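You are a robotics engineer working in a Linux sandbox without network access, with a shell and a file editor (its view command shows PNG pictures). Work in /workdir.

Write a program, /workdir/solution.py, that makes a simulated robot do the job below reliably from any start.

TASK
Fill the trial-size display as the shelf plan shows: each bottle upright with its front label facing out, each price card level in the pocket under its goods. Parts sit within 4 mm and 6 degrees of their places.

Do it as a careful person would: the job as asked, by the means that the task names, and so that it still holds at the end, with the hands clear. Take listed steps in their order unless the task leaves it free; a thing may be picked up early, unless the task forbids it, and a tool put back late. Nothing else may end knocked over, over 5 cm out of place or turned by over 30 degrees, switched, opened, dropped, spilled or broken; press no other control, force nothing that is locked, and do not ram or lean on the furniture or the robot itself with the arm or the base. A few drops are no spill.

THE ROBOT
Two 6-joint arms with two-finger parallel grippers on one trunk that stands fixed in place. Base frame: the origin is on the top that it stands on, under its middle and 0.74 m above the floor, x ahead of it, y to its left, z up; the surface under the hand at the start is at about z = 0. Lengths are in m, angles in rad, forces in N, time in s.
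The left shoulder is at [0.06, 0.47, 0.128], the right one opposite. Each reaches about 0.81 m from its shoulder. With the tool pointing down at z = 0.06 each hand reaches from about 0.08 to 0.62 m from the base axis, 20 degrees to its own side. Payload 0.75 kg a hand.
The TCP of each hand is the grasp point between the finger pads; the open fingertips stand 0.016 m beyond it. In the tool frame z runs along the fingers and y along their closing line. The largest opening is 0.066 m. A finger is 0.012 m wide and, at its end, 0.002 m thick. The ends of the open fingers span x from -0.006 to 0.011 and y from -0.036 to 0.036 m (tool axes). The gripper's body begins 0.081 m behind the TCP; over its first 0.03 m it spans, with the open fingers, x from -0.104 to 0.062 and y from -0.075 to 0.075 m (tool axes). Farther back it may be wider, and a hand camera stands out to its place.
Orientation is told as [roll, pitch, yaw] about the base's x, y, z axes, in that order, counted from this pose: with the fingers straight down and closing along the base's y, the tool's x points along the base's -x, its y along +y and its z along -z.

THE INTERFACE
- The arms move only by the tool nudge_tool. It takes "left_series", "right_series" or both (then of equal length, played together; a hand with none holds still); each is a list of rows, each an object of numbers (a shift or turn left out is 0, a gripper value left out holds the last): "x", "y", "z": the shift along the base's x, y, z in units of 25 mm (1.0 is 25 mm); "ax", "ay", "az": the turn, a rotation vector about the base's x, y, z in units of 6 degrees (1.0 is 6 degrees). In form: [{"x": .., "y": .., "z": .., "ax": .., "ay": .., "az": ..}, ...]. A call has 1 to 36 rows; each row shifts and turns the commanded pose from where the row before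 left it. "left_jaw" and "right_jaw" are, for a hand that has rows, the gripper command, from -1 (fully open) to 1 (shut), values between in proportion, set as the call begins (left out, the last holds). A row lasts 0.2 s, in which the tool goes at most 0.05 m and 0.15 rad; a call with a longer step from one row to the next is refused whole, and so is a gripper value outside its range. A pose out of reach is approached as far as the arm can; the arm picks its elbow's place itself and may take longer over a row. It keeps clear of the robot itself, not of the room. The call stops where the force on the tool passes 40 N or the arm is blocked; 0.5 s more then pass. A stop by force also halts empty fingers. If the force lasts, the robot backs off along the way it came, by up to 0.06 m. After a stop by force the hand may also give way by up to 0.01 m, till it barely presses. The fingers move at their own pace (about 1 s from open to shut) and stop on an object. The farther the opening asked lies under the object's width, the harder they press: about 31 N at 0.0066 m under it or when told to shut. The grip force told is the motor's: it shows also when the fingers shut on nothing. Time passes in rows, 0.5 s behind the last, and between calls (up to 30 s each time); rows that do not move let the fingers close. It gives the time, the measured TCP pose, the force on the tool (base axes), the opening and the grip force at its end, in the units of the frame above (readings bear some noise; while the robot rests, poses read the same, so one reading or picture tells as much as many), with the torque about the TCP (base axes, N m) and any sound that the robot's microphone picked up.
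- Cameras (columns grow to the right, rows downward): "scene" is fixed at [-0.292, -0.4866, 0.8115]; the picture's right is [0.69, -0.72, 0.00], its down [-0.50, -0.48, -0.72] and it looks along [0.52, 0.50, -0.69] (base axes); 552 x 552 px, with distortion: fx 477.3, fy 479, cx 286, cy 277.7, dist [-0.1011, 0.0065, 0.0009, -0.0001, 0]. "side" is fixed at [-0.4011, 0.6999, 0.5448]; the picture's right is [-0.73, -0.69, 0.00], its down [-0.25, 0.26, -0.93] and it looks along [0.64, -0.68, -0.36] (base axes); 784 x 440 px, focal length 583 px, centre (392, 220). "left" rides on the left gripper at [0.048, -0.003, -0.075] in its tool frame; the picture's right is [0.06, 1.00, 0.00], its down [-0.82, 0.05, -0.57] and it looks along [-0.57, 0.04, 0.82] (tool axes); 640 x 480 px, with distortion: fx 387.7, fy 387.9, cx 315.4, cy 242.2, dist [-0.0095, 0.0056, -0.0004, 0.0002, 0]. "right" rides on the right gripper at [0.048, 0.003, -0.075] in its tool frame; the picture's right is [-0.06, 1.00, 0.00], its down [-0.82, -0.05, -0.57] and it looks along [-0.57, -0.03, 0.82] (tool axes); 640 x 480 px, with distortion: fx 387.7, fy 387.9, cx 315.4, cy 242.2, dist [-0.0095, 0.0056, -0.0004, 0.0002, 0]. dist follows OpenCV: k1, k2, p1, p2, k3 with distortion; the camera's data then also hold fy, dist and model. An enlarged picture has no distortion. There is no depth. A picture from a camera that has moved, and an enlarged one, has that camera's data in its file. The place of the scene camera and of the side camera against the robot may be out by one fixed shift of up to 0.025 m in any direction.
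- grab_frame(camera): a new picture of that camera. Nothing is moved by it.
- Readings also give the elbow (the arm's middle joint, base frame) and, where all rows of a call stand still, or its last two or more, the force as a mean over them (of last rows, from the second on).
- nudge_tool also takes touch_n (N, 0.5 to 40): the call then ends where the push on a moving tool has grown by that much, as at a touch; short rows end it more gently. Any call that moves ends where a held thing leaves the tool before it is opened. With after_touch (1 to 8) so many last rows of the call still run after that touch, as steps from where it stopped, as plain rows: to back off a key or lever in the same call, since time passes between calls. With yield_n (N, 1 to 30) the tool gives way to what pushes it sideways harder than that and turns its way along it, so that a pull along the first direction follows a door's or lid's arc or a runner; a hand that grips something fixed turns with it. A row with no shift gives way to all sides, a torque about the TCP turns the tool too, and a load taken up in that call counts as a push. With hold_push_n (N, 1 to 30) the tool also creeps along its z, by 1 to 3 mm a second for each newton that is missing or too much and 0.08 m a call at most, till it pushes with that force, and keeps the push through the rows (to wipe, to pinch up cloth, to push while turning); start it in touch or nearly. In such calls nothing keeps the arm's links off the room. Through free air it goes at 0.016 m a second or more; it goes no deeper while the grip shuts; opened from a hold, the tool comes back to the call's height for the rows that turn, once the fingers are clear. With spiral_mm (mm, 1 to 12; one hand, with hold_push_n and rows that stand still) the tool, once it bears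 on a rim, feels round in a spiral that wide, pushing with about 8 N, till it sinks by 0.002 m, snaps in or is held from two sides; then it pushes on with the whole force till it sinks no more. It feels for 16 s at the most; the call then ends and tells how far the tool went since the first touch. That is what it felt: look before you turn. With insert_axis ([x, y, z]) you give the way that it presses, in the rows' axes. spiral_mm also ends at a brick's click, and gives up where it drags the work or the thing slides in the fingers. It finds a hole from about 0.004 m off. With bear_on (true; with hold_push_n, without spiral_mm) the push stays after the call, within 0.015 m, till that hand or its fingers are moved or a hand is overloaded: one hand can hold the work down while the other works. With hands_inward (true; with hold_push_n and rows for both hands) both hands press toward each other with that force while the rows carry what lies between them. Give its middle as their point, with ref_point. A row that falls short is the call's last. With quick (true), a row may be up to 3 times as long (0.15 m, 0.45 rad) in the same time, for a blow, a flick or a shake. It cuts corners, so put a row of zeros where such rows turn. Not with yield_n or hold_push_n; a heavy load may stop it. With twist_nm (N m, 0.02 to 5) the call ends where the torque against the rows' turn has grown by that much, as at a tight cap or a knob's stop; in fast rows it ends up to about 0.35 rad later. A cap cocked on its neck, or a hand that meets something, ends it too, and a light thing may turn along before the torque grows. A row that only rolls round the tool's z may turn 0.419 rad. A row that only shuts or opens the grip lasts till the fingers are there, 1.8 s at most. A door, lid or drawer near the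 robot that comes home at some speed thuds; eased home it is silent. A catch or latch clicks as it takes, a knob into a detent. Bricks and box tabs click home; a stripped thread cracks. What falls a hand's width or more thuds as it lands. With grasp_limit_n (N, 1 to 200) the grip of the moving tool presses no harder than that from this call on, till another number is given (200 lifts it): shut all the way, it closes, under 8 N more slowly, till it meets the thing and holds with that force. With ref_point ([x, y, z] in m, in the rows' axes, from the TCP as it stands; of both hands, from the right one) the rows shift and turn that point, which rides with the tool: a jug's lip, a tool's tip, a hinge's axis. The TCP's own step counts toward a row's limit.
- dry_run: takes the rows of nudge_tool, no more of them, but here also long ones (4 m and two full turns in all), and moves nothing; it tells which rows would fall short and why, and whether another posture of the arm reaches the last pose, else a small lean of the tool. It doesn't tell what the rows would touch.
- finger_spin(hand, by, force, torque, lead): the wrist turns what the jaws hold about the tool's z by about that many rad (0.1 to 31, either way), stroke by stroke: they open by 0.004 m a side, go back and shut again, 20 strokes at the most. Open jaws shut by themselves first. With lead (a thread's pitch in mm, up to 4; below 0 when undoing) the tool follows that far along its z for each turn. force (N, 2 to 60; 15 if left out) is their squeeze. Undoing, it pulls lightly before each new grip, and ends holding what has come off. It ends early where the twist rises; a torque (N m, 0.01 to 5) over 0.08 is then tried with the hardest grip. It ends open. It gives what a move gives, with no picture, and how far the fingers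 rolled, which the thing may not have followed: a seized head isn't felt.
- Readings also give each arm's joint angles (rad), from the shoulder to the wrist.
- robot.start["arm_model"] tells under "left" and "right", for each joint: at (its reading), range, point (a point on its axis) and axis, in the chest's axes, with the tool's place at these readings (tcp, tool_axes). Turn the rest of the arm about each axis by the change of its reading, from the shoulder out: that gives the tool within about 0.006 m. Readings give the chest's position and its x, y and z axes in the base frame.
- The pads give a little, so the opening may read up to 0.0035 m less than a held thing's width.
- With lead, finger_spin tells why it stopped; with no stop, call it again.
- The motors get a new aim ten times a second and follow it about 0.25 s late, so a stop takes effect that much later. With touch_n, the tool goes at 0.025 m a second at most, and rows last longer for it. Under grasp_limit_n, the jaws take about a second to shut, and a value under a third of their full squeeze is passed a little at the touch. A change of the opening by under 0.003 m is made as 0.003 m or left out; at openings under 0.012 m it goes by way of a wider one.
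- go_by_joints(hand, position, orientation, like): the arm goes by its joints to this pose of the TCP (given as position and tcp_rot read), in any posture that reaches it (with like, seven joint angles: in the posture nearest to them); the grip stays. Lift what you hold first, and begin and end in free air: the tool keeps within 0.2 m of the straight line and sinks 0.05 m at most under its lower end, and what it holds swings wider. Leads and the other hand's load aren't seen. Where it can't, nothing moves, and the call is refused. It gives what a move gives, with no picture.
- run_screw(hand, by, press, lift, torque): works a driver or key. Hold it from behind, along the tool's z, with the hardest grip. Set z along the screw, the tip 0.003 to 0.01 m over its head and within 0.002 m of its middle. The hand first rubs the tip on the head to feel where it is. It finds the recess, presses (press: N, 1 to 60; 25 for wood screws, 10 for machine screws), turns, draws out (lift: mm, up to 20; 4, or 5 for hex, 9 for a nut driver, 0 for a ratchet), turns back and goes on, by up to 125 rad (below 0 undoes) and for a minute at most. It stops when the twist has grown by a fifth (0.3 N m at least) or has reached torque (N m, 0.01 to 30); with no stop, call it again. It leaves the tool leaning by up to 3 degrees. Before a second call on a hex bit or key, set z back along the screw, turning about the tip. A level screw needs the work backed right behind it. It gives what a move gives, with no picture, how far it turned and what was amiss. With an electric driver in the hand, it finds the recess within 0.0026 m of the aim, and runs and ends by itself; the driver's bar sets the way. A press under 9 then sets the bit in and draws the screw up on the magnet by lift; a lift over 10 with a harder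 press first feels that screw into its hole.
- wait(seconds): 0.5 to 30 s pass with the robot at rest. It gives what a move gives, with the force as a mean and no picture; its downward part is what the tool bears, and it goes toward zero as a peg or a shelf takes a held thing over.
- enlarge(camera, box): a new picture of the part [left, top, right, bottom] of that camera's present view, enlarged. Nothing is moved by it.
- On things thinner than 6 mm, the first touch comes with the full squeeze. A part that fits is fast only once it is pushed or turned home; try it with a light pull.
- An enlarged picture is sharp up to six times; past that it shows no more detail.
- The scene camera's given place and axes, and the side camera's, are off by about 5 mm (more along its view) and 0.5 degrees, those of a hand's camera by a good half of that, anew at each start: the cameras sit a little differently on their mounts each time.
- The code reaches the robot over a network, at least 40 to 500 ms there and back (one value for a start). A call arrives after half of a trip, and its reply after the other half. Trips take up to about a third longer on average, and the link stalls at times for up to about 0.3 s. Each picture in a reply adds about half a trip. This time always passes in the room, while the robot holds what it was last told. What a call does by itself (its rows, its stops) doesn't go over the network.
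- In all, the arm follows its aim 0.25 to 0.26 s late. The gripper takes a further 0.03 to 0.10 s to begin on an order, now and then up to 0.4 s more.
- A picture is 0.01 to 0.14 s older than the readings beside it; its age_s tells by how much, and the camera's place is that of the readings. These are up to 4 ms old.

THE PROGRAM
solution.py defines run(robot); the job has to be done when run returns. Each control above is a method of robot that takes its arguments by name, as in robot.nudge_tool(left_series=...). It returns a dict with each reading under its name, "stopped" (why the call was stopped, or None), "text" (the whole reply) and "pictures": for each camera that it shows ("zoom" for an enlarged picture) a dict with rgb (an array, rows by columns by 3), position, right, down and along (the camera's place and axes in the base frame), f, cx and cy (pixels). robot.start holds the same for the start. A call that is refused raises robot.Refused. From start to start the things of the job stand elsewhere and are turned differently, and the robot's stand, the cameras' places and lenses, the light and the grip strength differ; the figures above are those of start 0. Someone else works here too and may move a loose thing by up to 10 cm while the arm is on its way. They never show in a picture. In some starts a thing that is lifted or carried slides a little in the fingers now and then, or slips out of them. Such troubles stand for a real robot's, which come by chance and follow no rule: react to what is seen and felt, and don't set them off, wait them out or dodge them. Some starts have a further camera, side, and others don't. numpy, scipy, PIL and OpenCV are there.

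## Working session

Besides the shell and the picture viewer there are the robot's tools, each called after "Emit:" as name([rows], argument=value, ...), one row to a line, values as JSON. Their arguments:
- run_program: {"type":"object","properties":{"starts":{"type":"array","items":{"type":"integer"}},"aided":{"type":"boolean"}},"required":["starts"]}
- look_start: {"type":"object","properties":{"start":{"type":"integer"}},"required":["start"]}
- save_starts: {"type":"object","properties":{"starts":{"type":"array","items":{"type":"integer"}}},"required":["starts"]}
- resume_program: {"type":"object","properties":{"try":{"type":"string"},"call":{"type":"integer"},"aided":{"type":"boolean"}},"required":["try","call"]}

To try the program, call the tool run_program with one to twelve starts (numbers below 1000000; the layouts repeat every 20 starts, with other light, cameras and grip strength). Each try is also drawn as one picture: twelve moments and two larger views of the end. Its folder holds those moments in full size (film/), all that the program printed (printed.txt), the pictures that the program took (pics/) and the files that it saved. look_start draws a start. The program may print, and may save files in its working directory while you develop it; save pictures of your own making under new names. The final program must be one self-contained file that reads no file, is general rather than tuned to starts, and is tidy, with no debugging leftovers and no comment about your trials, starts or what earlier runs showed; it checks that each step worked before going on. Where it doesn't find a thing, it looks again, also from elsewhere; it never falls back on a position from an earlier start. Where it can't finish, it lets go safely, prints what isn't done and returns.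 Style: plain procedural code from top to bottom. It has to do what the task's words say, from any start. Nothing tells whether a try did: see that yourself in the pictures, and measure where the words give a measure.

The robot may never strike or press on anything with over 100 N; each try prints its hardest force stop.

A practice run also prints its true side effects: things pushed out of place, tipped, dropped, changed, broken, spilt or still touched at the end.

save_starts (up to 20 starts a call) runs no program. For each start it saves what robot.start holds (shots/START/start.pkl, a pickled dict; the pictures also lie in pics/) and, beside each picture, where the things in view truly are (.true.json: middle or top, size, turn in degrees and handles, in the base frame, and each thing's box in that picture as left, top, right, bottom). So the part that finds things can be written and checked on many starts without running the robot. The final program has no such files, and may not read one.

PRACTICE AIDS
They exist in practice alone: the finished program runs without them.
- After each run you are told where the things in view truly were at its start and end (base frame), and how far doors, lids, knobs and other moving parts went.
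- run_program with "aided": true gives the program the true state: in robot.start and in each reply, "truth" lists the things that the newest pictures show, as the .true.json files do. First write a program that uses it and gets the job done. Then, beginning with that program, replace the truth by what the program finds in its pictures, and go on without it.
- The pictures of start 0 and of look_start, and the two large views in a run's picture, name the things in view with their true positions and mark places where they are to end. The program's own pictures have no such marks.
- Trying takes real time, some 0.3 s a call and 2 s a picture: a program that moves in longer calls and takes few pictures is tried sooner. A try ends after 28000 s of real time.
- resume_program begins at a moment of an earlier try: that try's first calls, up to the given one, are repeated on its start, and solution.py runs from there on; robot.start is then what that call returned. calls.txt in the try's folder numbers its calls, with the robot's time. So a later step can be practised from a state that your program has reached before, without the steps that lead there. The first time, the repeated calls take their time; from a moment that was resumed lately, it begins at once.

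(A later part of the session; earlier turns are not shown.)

```bash
cd /workdir; cat src/e_motion.py src/f_looking.py
```

```text
# ---------------------------------------------------------------- keeping clear

def chain(start, end, radii):
    """Balls of these radii (mm), evenly spread from start to end."""
    points = np.moveaxis(np.linspace(start, end, len(radii)), 0, -2)
    return np.concatenate([points, np.broadcast_to(np.array(radii)[:, None] * MM, points.shape[:-1] + (1,))], -1)


def moved_balls(T, balls):
    points = apply(T, balls[:, :3])
    return np.concatenate([points, np.broadcast_to(balls[:, 3:], points.shape[:-1] + (1,))], -1)


HAND_BALLS = np.vstack([balls_at(grid([-4, 19], np.linspace(-58, 58, 6), [-97]), 20),
                        balls_at([(-80, 0, -108), (-45, 0, -110), (50, 0, -84), (0, 0, -140)], [34, 28, 16, 38])])
ROBOT_BALLS = np.vstack([chain((0, 0, .02), (-.005, 0, .08), [58, 45]), chain((-.015, 0, .13), (-.14, 0, .63), [30] * 12),
                         *[chain(shoulder * [1, 1, -.2], shoulder, [115, 70, 60]) for shoulder in SHOULDERS.values()]])


def hand_balls(gap):
    fingers = [(x, side * (gap / 2 / MM + y), z, radius) for side in (-1, 1)
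               for x, y, z, radius in ((4, 1.5, 11, 5.5), (5, 2.5, 1, 8), (5, 4, -14, 11), (6, 7, -34, 15), (7, 11, -60, 20))]
    return np.vstack([np.array(fingers) * MM, HAND_BALLS])


def arm_balls(arm, q, gap):
    elbow, wrist, _ = elbow_and_wrist(arm.name, q + arm.errors[:6])
    links = chain(wrist + arm.errors[6:9], elbow + arm.errors[6:9], [48, 45, 38, 32, 35, 45, 68])
    return np.concatenate([moved_balls(true_tool(arm, q), hand_balls(gap)), links], -2)


def robot_balls(arms):
    balls = [ROBOT_BALLS]
    for arm in arms:
        shoulder, q = SHOULDERS[arm.name] + arm.errors[6:9], arm.q + arm.errors[:6]
        corner = shoulder + about(2, q[0]) @ about(1, q[1]) @ (UPPER_ARM * UP)
        balls += [arm_balls(arm, arm.q, arm.gap), chain(shoulder, corner, [40, 38, 36, 36, 36, 36, 40, 50])]
    return np.vstack(balls)


def room_around(balls, boxes, others):
    """For each set of balls, its least distance from the top, from the boxes and from the other balls."""
    frames, corners = boxes
    flat = balls.reshape(-1, 4).astype(np.float32)
    nearest = flat[:, 2].copy()
    for frame, (low, high) in zip(frames.astype(np.float32), corners.astype(np.float32)):
        local = frame[:3, :3] @ flat[:, :3].T + frame[:3, 3:]
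        outside = np.maximum(np.maximum(low[:, None] - local, local - high[:, None]), 0)
        nearest = np.minimum(nearest, np.sqrt((outside * outside).sum(0)))
    others = others.astype(np.float32)
    for first in range(0, len(flat), 10000):
        part = slice(first, first + 10000)
        squares = (flat[part, :3] ** 2).sum(1)[:, None] - 2 * flat[part, :3] @ others[:, :3].T + (others[:, :3] ** 2).sum(1)
        nearest[part] = np.minimum(nearest[part], (np.sqrt(abs(squares)) - others[:, 3]).min(1))
    return (nearest - flat[:, 3]).reshape(balls.shape[:-1]).min(-1)


def solids(world, but=None):
    return [thing for thing in world.fixtures + world.parts if thing is not but]


def obstacles(world, but=None):
    return box_set(solids(world, but) + world.no_go)


def clearance(world, arm, q):
    """How much room the arm and what it holds would have at each of these joint readings."""
    balls = arm_balls(arm, q, arm.gap)
    if arm.held:
        balls = np.concatenate([balls, moved_balls(true_tool(arm, q) @ arm.grip, arm.held.model.balls)], -2)
    return room_around(balls, obstacles(world, arm.held), robot_balls([other_arm(world, arm)]))


def other_arm(world, arm):
    return world.arms[world.arms[0] is arm]


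def play(q):
    """How far the joints are from the ends of their ranges."""
    return np.minimum(q - JOINT_RANGES[:, 0], JOINT_RANGES[:, 1] - q).min(-1)


def joint_line(start, end):
    return np.linspace(start, end, int(length((end - start) * LEVERS) / .012) + 3)


def toll(room):
    """How many times its length a way counts where it leaves this much room."""
    return 1 + (1.3 * MARGIN / np.maximum(room, 2 * MM)) ** 3


def waypoints(arm, ends, count):
    """Joint readings, scattered over the space between and round these two, through which a way might lead."""
    tools = true_tool(arm, ends)
    low, high = tools[:, :3, 3].min(0) - (.22, .12, .03), tools[:, :3, 3].max(0) + (.08, .12, .2)
    between = true_tool(arm, ends[0] + rng.random((count, 1)) * (ends[1] - ends[0]))
    between[:, :3, 3] = rng.uniform(low, high, (count, 3))
    close = [nudged(tool, rng.normal(size=(count // 12, 6)) * [.025, .025, .025, .06, .06, .1] + [0, 0, .04, 0, 0, 0]) for tool in tools]
    above = [raised(tool, np.arange(.02, .2, .02)) for tool in tools]
    q = readings_for(arm, np.vstack([nudged(between, rng.normal(size=(count, 6)) * [0, 0, 0, .2, .2, .25]), *close, *above]))
    return q[play(q) > 0]


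def cheapest_way(nodes, pairs, guesses, cost, hop):
    """The cheapest way from the first node to the second over these pairs, whose guessed costs are checked as needed."""
    costs, checked = dict(zip(map(tuple, np.sort(pairs)), guesses)), set()
    for _ in range(400):
        graph = csr_matrix((np.fromiter(costs.values(), float) + hop, np.transpose(list(costs))), (len(nodes),) * 2)
        distances, previous = dijkstra(graph, False, 1, return_predecessors=True)
        if distances[0] > 1e5:
            break
        way = [0]
        while way[-1] != 1:
            way.append(previous[way[-1]])
        fresh = {(min(pair), max(pair)) for pair in zip(way, way[1:])} - checked
        if not fresh:
            return nodes[way]
        costs.update({pair: cost(*nodes[list(pair)]) for pair in fresh})
        checked |= fresh
    return None


def route(world, arm, goal):
    """Joint readings that lead from where the arm is to goal, by a way that is short and roomy."""
    ends = np.array([arm.q, goal])
    room = clearance(world, arm, ends)
    if room[1] < -6 * MM or play(goal) < -.1:
        raise Trouble('the %s arm cannot get there' % arm.name)

    def least(q, margin, widening):
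        return np.minimum((room - 2 * MM + widening * length((q[:, None] - ends) * LEVERS)).min(1), margin)

    def cost(start, end):
        q = joint_line(start, end)
        gaps = clearance(world, arm, q)
        return length((end - start) * LEVERS) * toll(gaps).mean() + 1e6 * (gaps < least(q, 6 * MM, .05)).any()

    direct = joint_line(*ends)
    if (clearance(world, arm, direct) > least(direct, 2 * MARGIN, .3)).all():
        return [goal]
    for count in (2500, 6000, 12000):
        nodes = waypoints(arm, ends, count)
        gaps = clearance(world, arm, nodes)
        free = gaps > least(nodes, 6 * MM, .05)
        nodes, tolls = np.vstack([ends, nodes[free]]), toll(np.r_[room, gaps[free]])
        spans, neighbours = cKDTree(nodes * LEVERS).query(nodes * LEVERS, range(2, min(len(nodes), 16) + 1))
        pairs = np.column_stack([np.repeat(np.arange(len(nodes)), neighbours.shape[1]), neighbours.ravel()])
        way = cheapest_way(nodes, pairs, spans.ravel() * tolls[pairs].mean(1), cost, .005)
        if way is not None:
            way = np.vstack([ends, way[1:-1]])
            pairs = np.column_stack(np.triu_indices(len(way), 1))
            return cheapest_way(way, pairs, length((way[pairs[:, 0]] - way[pairs[:, 1]]) * LEVERS), cost, .08)[1:]
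    raise Trouble('no free way for the %s arm' % arm.name)


# ---------------------------------------------------------------- moving

def take_readings(world, reply):
    for arm in world.arms:
        arm.q, arm.gap = joints_for(arm.name, read_tool(reply, arm.name)), reply[arm.name + '_finger_gap']
        if arm.held:
            arm.held.T = true_tool(arm, arm.q) @ arm.grip


def command(world, arm, rows, **options):
    reply = world.robot.nudge_tool(**{arm.name + '_series': rows}, **options)
    take_readings(world, reply)
    if reply['stopped'] or any('out of reach' in key for key in reply):
        arm.aim, arm.sag = read_tool(reply, arm.name), USUAL_SAG
        raise Trouble('the %s arm stopped: %s' % (arm.name, reply['stopped'] or 'out of reach'))


def drive(world, arm, path, speed):
    """Ease the arm along these closely spaced joint readings, leading each joint by its sag and its friction."""
    tools = tool_for(arm.name, path)
    steps = offset(tools[1:], tools[:-1])
    marks = np.r_[0, np.cumsum(np.maximum(length(steps[:, :3]) / .032, length(steps[:, 3:]) / .1))]
    order = np.arange(int(marks[-1] / speed) + 3)
    shares = np.cumsum(np.minimum(np.minimum(order + 1, len(order) - order), 3))
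    q, slack, aims, rows = arm.q, 0, [], []
    for mark in shares / shares[-1] * marks[-1]:
        last, q = q, np.array([np.interp(mark, marks, joint) for joint in path.T])
        slack = np.clip(slack + (q - last) / .002, -1, 1)
        aims.append(q + arm.sag + FRICTION * slack)
    for aim in tool_for(arm.name, np.array(aims + aims[-1:] * 3 + [q + arm.sag])):
        step, arm.aim = offset(aim, arm.aim), aim
        parts = int(max(length(step[:3]) / .048, length(step[3:]) / .14)) + 1
        rows += [dict(zip(('x', 'y', 'z', 'ax', 'ay', 'az'), map(float, step / parts / ROW_UNITS)))] * parts
    for first in range(0, len(rows), 36):
        command(world, arm, rows[first:first + 36])
    arm.sag = np.clip(arm.sag + (q - arm.q) * np.clip(marks[-1] / 3, .55, .9), -.09, .09)


def travel(world, arm, T):
    arm.fix = pose()
    for q in route(world, arm, readings_for(arm, T)):
        path = np.linspace(arm.q, q, 40)
        drive(world, arm, path, np.clip(clearance(world, arm, path).min() / .035, .3, .7 if arm.held else .9))


def glide(world, arm, T, speed=.25):
    """Move the tool in a straight line."""
    now = true_tool(arm, arm.q)
    path = readings_for(arm, nudged(now, np.outer(np.linspace(0, 1, 12), offset(T, now))))
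    if play(path[-1]) < min(-.12, play(arm.q)):
        raise Trouble('out of the %s arm\'s reach' % arm.name)
    drive(world, arm, path, speed)


def settle(world, arm, T, within=.8 * MM):
    """Bring the tool to this pose, and correct what the soft joints leave over; it does not push on against something."""
    misses, sags = [], []
    for _ in range(6):
        misses.append(offset(T, true_tool(arm, arm.q)) * [1, 1, 1, .1, .1, .1])
        sags.append(arm.sag)
        if max(length(misses[-1].reshape(2, 3))) < within:
            break
        if len(misses) > 2 and length(misses[-1]) > 2 * MM and length(misses[-1] - misses[-3]) < .7 * MM:
            arm.sag = sags[-3]
            break
        glide(world, arm, T)


def set_fingers(world, arm, gap):
    command(world, arm, [{}] * 3, **{arm.name + '_jaw': float(1 - 2 * gap / OPEN)})


# ---------------------------------------------------------------- looking

LOCKED_ON = .42


def make_camera(picture, arm):
    view = make_view(picture)
    bend = picture['dist'][0] if picture.get('dist') is not None else 0
    return Record(T=view.T, focal=view.focal, centre=view.centre, free=view.free, bend=bend, arm=arm, sure=bool(arm),
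                  covariance=spread(2, 2, .4, .4) if arm else spread(25, 25, 1, 1))


def blank_view(world, name):
    """What this camera has in view, without a picture."""
    camera = world.cameras[name]
    arm = camera.arm
    view = Record(name=name, T=true_camera(arm, arm.q) if arm else camera.T, focal=camera.focal, centre=camera.centre,
                  free=camera.free.copy(), balls=robot_balls([each for each in world.arms if each is not arm]))
    if arm:
        mask_fingers(view, arm)
    return view


def take(world, name, middle=None, radius=0):
    """A new picture from this camera, enlarged to the ball round middle if that is given."""
    camera = world.cameras[name]
    size, arm, share = np.array(camera.free.shape[::-1]), camera.arm, 1
    if arm:
        take_readings(world, world.robot.wait(seconds=.5))
    blank = blank_view(world, name)
    if middle is not None:
        local = (middle - blank.T[:3, 3]) @ blank.T[:3, :3]
        flat = local[:2] / max(local[2], .01)
        share = max(2 * radius * camera.focal[0] / max(local[2], .01) / size.min(), 1 / 6)
    if share < .8:
        centre = flat * max(1 + camera.bend * flat @ flat, .8) * camera.focal + camera.centre
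        corner = np.clip(centre - share * size / 2, 0, size - share * size)
        reply = world.robot.enlarge(camera=name, box=[int(edge) for edge in np.r_[corner, corner + share * size]])
    else:
        reply = world.robot.grab_frame(camera=name)
    view = make_view(reply['pictures']['zoom' if share < .8 else name])
    if arm:
        view.q = arm.q
        mask_fingers(view, arm)
    view.name, view.T, view.balls, view.covariance = name, blank.T, blank.balls, camera.covariance
    return view


def vantage(world, arm, targets):
    """A tool pose from which this arm's camera has a good view of these points (rows of point and normal)."""
    points, normals, count = targets[:, :3], targets[:, 3:6], 4000
    eyes = rng.uniform((-.08, -.2, .13), (.55, .6, .42), (count, 3)) * [1, arm.side, 1]
    rays = points.mean(0) - eyes
    axes = pointing(np.arctan2(rays[:, 1], rays[:, 0]) + rng.normal(0, .08, count),
                    np.arccos(-unit(rays)[:, 2]) - rng.uniform(18, 45, count) * DEG)
    q = readings_for(arm, pose(eyes - axes @ arm.mount[:3, 3], axes))
    q = q[(play(q) > .08) & (length(rays) > .17)]
    q = q[clearance(world, arm, q) > MARGIN + 12 * MM]
    other = other_arm(world, arm)
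    q = q[room_around(arm_balls(arm, q, arm.gap), box_set([]), arm_balls(other, other.q, other.gap)) > 55 * MM]
    if not len(q):
        raise Trouble('the %s arm has nowhere to look from' % arm.name)
    cameras = true_camera(arm, q)
    rays = cameras[:, None, :3, 3] - points
    worth = np.clip((unit(rays) * normals).sum(-1), 0, .8) / np.sqrt(length(rays) + .1)
    view, boxes, best = blank_view(world, arm.name), box_set(solids(world)), (-1, 0)
    for k in np.argsort(-worth.sum(1))[:200]:
        view.T = cameras[k]
        lifted = points + 7 * MM * unit(rays[k])
        best = max(best, (worth[k] @ in_sight(view, lifted, boxes) / (1 + .1 * length((q[k] - arm.q) * LEVERS)), k))
    return true_tool(arm, q[best[1]])


def parking(arm):
    return pose((.14, arm.side * .5, .33), pointing(-1.1 * arm.side, .15))


def park(world, arm):
    if length(offset(true_tool(arm, arm.q), parking(arm))[:3]) > .04:
        travel(world, arm, parking(arm))


def learn(world, view):
    """Take a camera pose that was measured against the display into the calibration."""
    camera = world.cameras[view.name]
    if camera.arm:
        camera.arm.sightings.append((view.q, view.T, view.covariance))
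        calibrate(camera.arm)
    else:
        camera.T, camera.covariance, camera.sure = view.T, view.covariance + spread(.5, .5, .05, .05), True


def usable_cameras(world):
    return [name for name, camera in world.cameras.items() if camera.sure]


def retry_cameras(world):
    """Give the fixed cameras whose pose is not yet known another try at the display."""
    for name, camera in world.cameras.items():
        if not camera.sure:
            view = take(world, name, world.display.T[:3, 3], .25)
            if search_camera(view, world.display, solids(world)) > LOCKED_ON:
                learn(world, view)


def find_display(display, views):
    seeds = standing(np.arange(.15, .6, .02), np.arange(-.4, .4, .02), np.arange(-30, 31, 6) * DEG)
    display.T = search(colour_judge(display.model.spots, views), seeds, 3, .06, spread(12, 0, 0, 3))[0][0]


def survey(world):
    """Look the top over from above with every camera, find the display, and calibrate on it."""
    display = world.display
    for arm in world.arms:
        travel(world, arm, parking(arm))
    views = [take(world, name, np.array([.3, 0, .05]), .5) for name in world.cameras]
    find_display(display, views)
    for arm in world.arms:
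        for x, y, z, azimuth, pitch in LOOKOUTS:
            y = max(y + arm.side * display.T[1, 3], INNERMOST)
            travel(world, arm, pose((x, arm.side * y, z), pointing(arm.side * azimuth, pitch)))
            views.append(take(world, arm.name))
        park(world, arm)
        own = [view for view in views if view.name == arm.name]
        find_mount(arm, own)
        for view in own:
            view.T = true_camera(arm, view.q)
    find_display(display, views)
    guesses, weights = [], []
    for view in views:
        told = view.T
        view.sure = search_camera(view, display, []) > LOCKED_ON
        guesses.append(offset(told @ inverse(view.T) @ display.T, display.T))
        weights.append([1, 1, 1, 1, 1, 1 if world.cameras[view.name].arm else 30 / (1 + view.covariance[5, 5] / (.5 * DEG) ** 2)])
    for view, guess in zip(views, guesses):
        view.sure &= length((guess - np.median(guesses, 0))[:2]) < .07
    sure = [view.sure for view in views]
    if sum(sure) < 3:
        raise Trouble('the display is not to be found')
    rough = display.T
    display.T = nudged(rough, np.average(np.array(guesses)[sure], 0, np.array(weights)[sure]) * [1, 1, 0, 0, 0, 1])
    for view in compress(views, sure):
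        view.T = display.T @ inverse(rough) @ view.T
        learn(world, view)
        view.covariance = view.covariance + spread(.5, .5, .05, .05)
    retry_cameras(world)
    views = [view for view in views if world.cameras[view.name].sure]
    for view in views:
        if not view.sure:
            camera = world.cameras[view.name]
            view.T, view.covariance = (true_camera(camera.arm, view.q), 4 * camera.covariance) if camera.arm else (camera.T, camera.covariance)
    return views
```

```bash
cd /workdir; cat src/g_parts.py
```

```text
# ---------------------------------------------------------------- finding and measuring the parts

CONVINCING, PLAIN = .5, .7
# Round the display, in mm: its clear pockets, the wall behind it and the strip on the right where other work stands.
NO_GO = [[(-77, -180, 0), (-68, 180, 41)], [(320, -900, 0), (600, 900, 900)], [(-500, -900, 0), (500, -405, 100)]]
# A lane's three places, in the order in which they are filled: sort, x and z in mm.
ROWS = [('card', -72.7, 11.3), ('bottle', 43.9, 71.2), ('bottle', -24.1, 41)]


def among(thing, things):
    return any(thing is each for each in things)


def is_card(part):
    return part.sort == 'card'


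def is_lying(T):
    return T[2, 2] < .8


def middle_of(part):
    return apply(part.T, part.model.middle)[0]


def surface_of(thing, count=36):
    """Rows of point, normal and colour, spread over the thing, in the base frame."""
    rows = thing.model.spots[::len(thing.model.spots) // count + 1]
    return np.hstack([apply(thing.T, rows[:, :3]), rows[:, 3:6] @ thing.T[:3, :3].T, rows[:, 6:]])


def shown(rows, view, boxes):
    """Which of these rows of point and normal face the camera and are in its sight."""
    return ((unit(view.T[:3, 3] - rows[:, :3]) * rows[:, 3:6]).sum(1) > .2) & in_sight(view, rows[:, :3], boxes)


def colour_score(thing, views, boxes):
    """How well the pictures have the thing's colours where it should show."""
    rows = surface_of(thing, 200)
    values = np.concatenate([look_up(colour_maps(view)[0], seen[:, 6].astype(int), apply(inverse(view.T), seen[:, :3]), view)
                             for view in views for seen in [rows[shown(rows, view, boxes)]]])
    return values.sum() / (np.count_nonzero(values) + 8)


def front_out(bottle, views, boxes):
    """How surely a bottle's front label is on the side where its pose has it; below 0 for the other way round."""
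    evidence, axis = 0, bottle.T[:3, 2]
    for view in views:
        for sign, (band, field) in zip((1, -1), bottle.model.bands):
            band, field = apply(bottle.T, band), apply(bottle.T, field)
            ray = view.T[:3, 3] - band.mean(0)
            normals = unit(np.cross(np.gradient(band.reshape(4, -1, 3), axis=1).reshape(-1, 3), axis))
            facing = normals @ unit(ray) * np.sign(((band - middle_of(bottle)) * normals).sum(1))
            seen = (facing > .3) & in_sight(view, band, boxes) & in_sight(view, field, boxes)
            if seen.sum() > 7:
                dark, light = [sample(view.rgb, project(view, points[None, seen])).mean() for points in (band, field)]
                sharpness = min(view.focal[0] / length(ray) * facing[seen].mean() / 700, 1)
                evidence += sign * seen.mean() * sharpness * np.clip((.7 - dark / (light + 1)) / .2, -1, 1)
    return evidence


def refit(world, part, views, start, expected, covariance):
    """A stand-in for the part, fitted to the pictures from the pose start on, and scored by how well it suits them."""
    others = solids(world, part)
    for view in views:
        colour_maps(view)
    found = Record(model=part.model, T=start, views=[Record(**vars(view)) for view in views])
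    fit([found], found.views, [(found, expected, covariance)] + [(view, view.T, view.covariance) for view in found.views],
        (5, 3, 2, 1.3, .8), others)
    if is_card(part):
        found.front = 1
        found.score = .55 * (quality(found) + max(found.support[:, 1] / (found.support[:, 0] + 15)))
    else:
        boxes = box_set(others)
        found.front = front_out(found, found.views, boxes)
        found.score = .5 * quality(found) / part.model.crisp + .5 * colour_score(found, found.views, boxes) + .1 * np.tanh(found.front)
        found.score *= has_room(world, part, found.T[None])[0]
    return found


def has_room(world, part, poses):
    """In which of these poses the bottle would not be inside something else."""
    core = balls_at([(0, 0, 25), (0, 0, 80)], 0)
    return room_around(moved_balls(poses, core), obstacles(world, part), ROBOT_BALLS) > 11 * MM


def at_rest(part, T):
    """How far a part at rest may be from the pose T in which it was roughly found."""
    return spread(3, 2, 2, 1.5) if is_card(part) else spread(8, 2, 15, 10) if T[2, 2] < .97 else spread(8, .7, .5, 12)


def turned_round(T):
    return T @ pose(axes=about(2, np.pi))


def best_of(findings):
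    return max(findings, key=lambda found: found.score, default=Record(score=0))


def hunt(world, bottle, views, seeds, scatter):
    """The most convincing pose of the bottle that the pictures offer near these seeds."""
    best, by_colour = best_of([]), colour_judge(bottle.model.spots, views)

    def judge(poses, rough):
        return by_colour(poses, rough) - ~has_room(world, bottle, poses)

    for T, colours in search(judge, seeds, 8, .05, scatter):
        if colours > max(best.score - .6, 0):
            starts = [T, turned_round(T)]
            if is_lying(T):
                starts += [start @ pose(2 * bottle.model.middle[0], about(1, np.pi)) for start in starts]
            best = best_of([best] + [refit(world, bottle, views, start, start, at_rest(bottle, start)) for start in starts])
    return best


def lying(part, x, y):
    """Poses in which the bottle lies on the top with its middle on this grid."""
    depth, width, _ = part.model.boxes[0, 1]
    rolls = np.arange(0, 180, 45) * DEG if width - depth < MM else [0]
    rests = [pose(depth * UP, about(1, np.pi / 2) @ about(2, roll)) @ pose(-part.model.middle[0]) for roll in rolls]
    return np.vstack([standing(x, y, np.arange(0, 360, 20) * DEG) @ rest for rest in rests])


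def on_steps(world, poses):
    """These poses, raised where they are over a step of the display."""
    x, y, _ = apply(inverse(world.display.T), poses[:, :3, 3]).T
    return raised(poses, sum(z * MM * (abs(x - middle * MM) < 34 * MM) for _, middle, z in ROWS[1:]) * (abs(y) < .18))


def find_bottle(world, bottle, views, near=None):
    """Look for the bottle, standing or lying, all over the top or round near."""
    low, high = ((.03, -.56), (.63, .6)) if near is None else (near[:2] - .14, near[:2] + .14)
    x, y = [np.arange(a, b, .012) for a, b in zip(low, high)]
    found = hunt(world, bottle, views, on_steps(world, standing(x, y, np.arange(0, 180, 30) * DEG)), spread(7, 0, 0, 12))
    if found.score < PLAIN:
        found = best_of([found, hunt(world, bottle, views, lying(bottle, x[::2], y[::2]), spread(10, 0, 0, 8))])
    return found


def find_card(world, card, views):
    """Look for a card that stands, perhaps askew, in the rail or in a pocket."""
    y, z, roll = grid(np.arange(-.2, .2, .006), np.arange(0, .031, .006), np.arange(-30, 31, 7.5) * DEG).T
    shifts = pose(np.c_[0 * y, y, z], about(0, roll))
    seeds = np.vstack([world.rail.T @ pose(4 * MM * UP) @ shifts, world.display.T @ pose(np.array([ROWS[0][1], 0, ROWS[0][2]]) * MM) @ shifts])
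    scatter = np.diag(np.square([MM, 3 * MM, 3 * MM, 4 * DEG, DEG, 0]))
    offers = search(colour_judge(np.vstack([card.model.spots, card.model.patch]), views), seeds, 4, .03, scatter)
    found = [refit_widely(world, card, views, T, spread(3, 3, 4, 1.5), 3) for T, _ in offers]
    return best_of([each for each in found if colour_score(Record(T=each.T, model=Record(spots=card.model.patch)), each.views, box_set([])) > .2])


def refit_widely(world, part, views, expected, covariance, tries=5):
    """The best of several fits that start at and round the expected pose."""
    steps = rng.multivariate_normal(np.zeros(6), covariance, tries) * (np.arange(tries) > 0)[:, None]
    return best_of([refit(world, part, views, start, expected, covariance) for start in nudged(expected, steps)])


def set_right(world, view):
    """Correct the view's pose by the display, if enough of that shows in it."""
    display, told, covariance = world.display, view.T, view.covariance
    fit([display], [view], [(view, told, covariance)], [3, 2, 1.3, .8, .5], solids(world))
    if display.support[0, 0] > 300 and quality(display) < .45:
        view.T = told
        search_camera(view, display, solids(world))
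        fit([display], [view], [(view, view.T, 4 * covariance)], [.8, .5], solids(world))
    if display.support[0, 1] < 40 or quality(display) < .45:
        view.T, view.covariance = told, covariance
    elif display.support[0, 1] > 120 and world.cameras[view.name].arm:
        learn(world, view)
    view.covariance = view.covariance + spread(.25, .25, .03, .03)
    return view


def look_at(world, arm, targets, radius=.2):
    """A picture of these points from a good place for this arm's camera."""
    park(world, other_arm(world, arm))
    travel(world, arm, vantage(world, arm, targets))
    return set_right(world, take(world, arm.name, targets[:, :3].mean(0), radius))


def pictures_of(world, part, arm):
    """A wide picture from this arm's camera, and enlarged ones from all others that have the part in sight."""
    rows, boxes = surface_of(part), box_set(solids(world, part))
    names = [name for name in usable_cameras(world) if name != arm.name and shown(rows, blank_view(world, name), boxes).sum() > 2]
    return [set_right(world, view) for view in [take(world, arm.name)] + [take(world, name, middle_of(part), .13) for name in names]]


def locate(world, part, views):
    """The best finding of a part at rest: where it was last seen, or else near there."""
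    found = refit_widely(world, part, views, part.T, at_rest(part, part.T), 3)
    if found.front < -.2:
        found = best_of([found, refit_widely(world, part, views, turned_round(part.T), at_rest(part, part.T), 3)])
    if found.score < PLAIN:
        rival = find_card(world, part, views) if is_card(part) else find_bottle(world, part, views, part.T[:3, 3])
        if rival.score > found.score + .05 and (rival.front > .3 or length(middle_of(rival) - middle_of(found)) > 8 * MM):
            found = rival
    return found


def look_closer(world, arm, targets, radius, views):
    views.append(look_at(world, arm, targets, radius))


def examine(world, part, views):
    """Look at the part, from close by if need be, until it is plain where it is and which way it faces."""
    views, seen = list(views), False
    for arm in 2 * sorted(world.arms, key=lambda arm: -arm.side * part.T[1, 3]):
        found = locate(world, part, views)
        if found.score > CONVINCING:
            part.T, seen = found.T, True
        if found.score > PLAIN and found.front > .4:
            break
        attempt(look_closer, world, arm, surface_of(part), .16, views)
    return seen


def kinds_by_colour(world, patches, views):
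    """Which kind of goods each of four patches (pose, spots) stands for by its colour; None if that isn't clear."""
    boxes = box_set([part for part in world.parts if not is_card(part)] + [world.display])
    suits = np.array([[colour_score(Record(T=T, model=Record(spots=np.c_[rows[:, :6], [COLOURS.index(spec.colour)] * len(rows)])), views, boxes)
                       for spec in BOTTLES.values()] for T, rows in patches])
    second, best = sorted(permutations(range(4)), key=lambda order: suits[range(4), order].sum())[-2:]
    clear = suits[range(4), best].sum() - suits[range(4), second].sum() > .4
    return [list(BOTTLES)[k] for k in best] if clear else None


def find_fixture(model, views, x, scatter):
    seeds = standing(x, np.arange(-.4, .45, .015), np.arange(-30, 31, 3) * DEG)
    return Record(model=model, T=search(colour_judge(model.spots, views), seeds, 3, .05, scatter)[0][0])


def find_bottles(world, missing, views):
    """Search the whole top for these bottles, with more and more pictures, and enter those that are found."""
    for x in (.15, .45, .3, .2, .5, None):
        for bottle in missing:
            found = find_bottle(world, bottle, views)
            if found.score > CONVINCING:
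                bottle.T = found.T
                world.parts.append(bottle)
        missing = [bottle for bottle in missing if not among(bottle, world.parts)]
        if not missing or x is None:
            break
        for arm in world.arms:
            patch = grid([x - .07, x, x + .07], world.display.T[1, 3] + arm.side * np.arange(.2, .4, .06), [.06])
            attempt(look_closer, world, arm, np.c_[patch, np.tile(UP, (len(patch), 1))], 1, views)


def find_cards(world):
    slots = world.rail.T @ pose(world.rail.model.slots)
    cards = [Record(sort='card', model=card_model(spec), T=T) for spec, T in zip(BOTTLES.values(), slots)]
    views = []
    for order in (1, -1, 1):
        for arm, pair in zip(world.arms[::order], (cards[:2], cards[2:])):
            faces = np.vstack([surface_of(card) for card in pair])
            attempt(look_closer, world, arm, faces[faces[:, 2] > .03], .11, views)
        found = [refit_widely(world, card, views, card.T, at_rest(card, card.T)) for card in cards]
        kinds = kinds_by_colour(world, [(each.T, each.model.patch) for each in found], views)
        if kinds and min(map(quality, found)) > .3:
            break
    for kind, each in zip(kinds or [], found):
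        if quality(each) > .25:
            world.parts.append(Record(name=kind + ' card', kind=kind, sort='card', model=card_model(BOTTLES[kind]), T=each.T, failures=0))


def read_plan(world, views):
    """Work out each part's place from the order of the bottles drawn on the plan."""
    board = world.board
    drawings = [(board.T, spots(on_board(lane + np.array([0, 12, 24]), [92, 97, 102, 160, 166]), board.model.normal, 'pale'))
                for lane in board.model.lanes]
    kinds = kinds_by_colour(world, drawings, views)
    for arm in world.arms:
        kinds = kinds or kinds_by_colour(world, drawings, [look_at(world, arm, surface_of(board), .25)])
    if not kinds:
        raise Trouble('the shelf plan cannot be read')
    for kind, y in zip(kinds, (135, 45, -45, -135)):
        for row, (sort, x, z) in enumerate(ROWS):
            world.places.append(Record(sort=sort, kind=kind, row=row, T=world.display.T @ pose(np.array([x, y, z]) * MM), part=None, tries=0))


def find_things(world, views):
    world.board = find_fixture(board_model(), views, np.arange(.3, .65, .015), spread(10, 0, 0, 3))
    world.rail = find_fixture(rail_model(), views, np.arange(.05, .5, .008), spread(8, 0, 0, 1.5))
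    fit([world.rail], views, [(world.rail, world.rail.T, spread(15, .5, .1, 2))], (8, 5, 3, 2, 1.3), [world.display])
    world.fixtures = [world.display, world.board, world.rail]
    world.no_go = [Record(T=world.display.T, model=Record(boxes=np.array(NO_GO) * MM))]
    find_bottles(world, [Record(name=kind + ' bottle', kind=kind, sort='bottle', model=bottle_model(spec), failures=0)
                         for kind, spec in BOTTLES.items() for _ in range(2)], views)
    for bottle in world.parts:
        examine(world, bottle, views)
    find_cards(world)
    read_plan(world, views)
    sides = [part.T[1, 3] for part in world.parts]
    world.span = min(sides), max(sides)


def all_pictures(world):
    retry_cameras(world)
    return [set_right(world, take(world, name, world.display.T[:3, 3], .45)) for name in usable_cameras(world)]


def find_again(world, part, views):
    """Find a part that may have moved; one that cannot be found any more is struck off."""
    if not examine(world, part, views):
        world.parts = [other for other in world.parts if other is not part]
        if not is_card(part):
            find_bottles(world, [part], all_pictures(world))
            if among(part, world.parts):
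                examine(world, part, all_pictures(world))


def miss(part, place):
    """How far the part is from the place, in shares of what is allowed."""
    middle = pose(part.model.middle[0])
    step = offset(part.T @ middle, place.T @ middle)
    return max(length(step[:3]) / (4 * MM), length(step[3:]) / (6 * DEG))


def check(world, parts, views, tolerance):
    """Find anew those of the parts that the pictures do not show as they were left."""
    for part in parts:
        found = refit(world, part, views, part.T, part.T, at_rest(part, part.T))
        if found.support[:, 0].sum() > 50 and (found.score < .4 or found.front < -.5 or miss(part, found) > tolerance):
            find_again(world, part, views)


def loose_bottles(world):
    return [part for part in world.parts if not is_card(part) and not among(part, [place.part for place in world.places])]


def watch(world):
    """See that the bottles on the top still stand where they stood."""
    check(world, loose_bottles(world), all_pictures(world), 3)


def inspect(world):
    """Look the filled display over from both sides."""
    views, faces = [], np.vstack([surface_of(part, 8) for part in world.parts])
    for arm in world.arms:
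        attempt(look_closer, world, arm, faces[(faces[:, 1] - world.display.T[1, 3]) * arm.side > 0], .16, views)
        park(world, arm)
    check(world, world.parts, views + all_pictures(world), .6)
```

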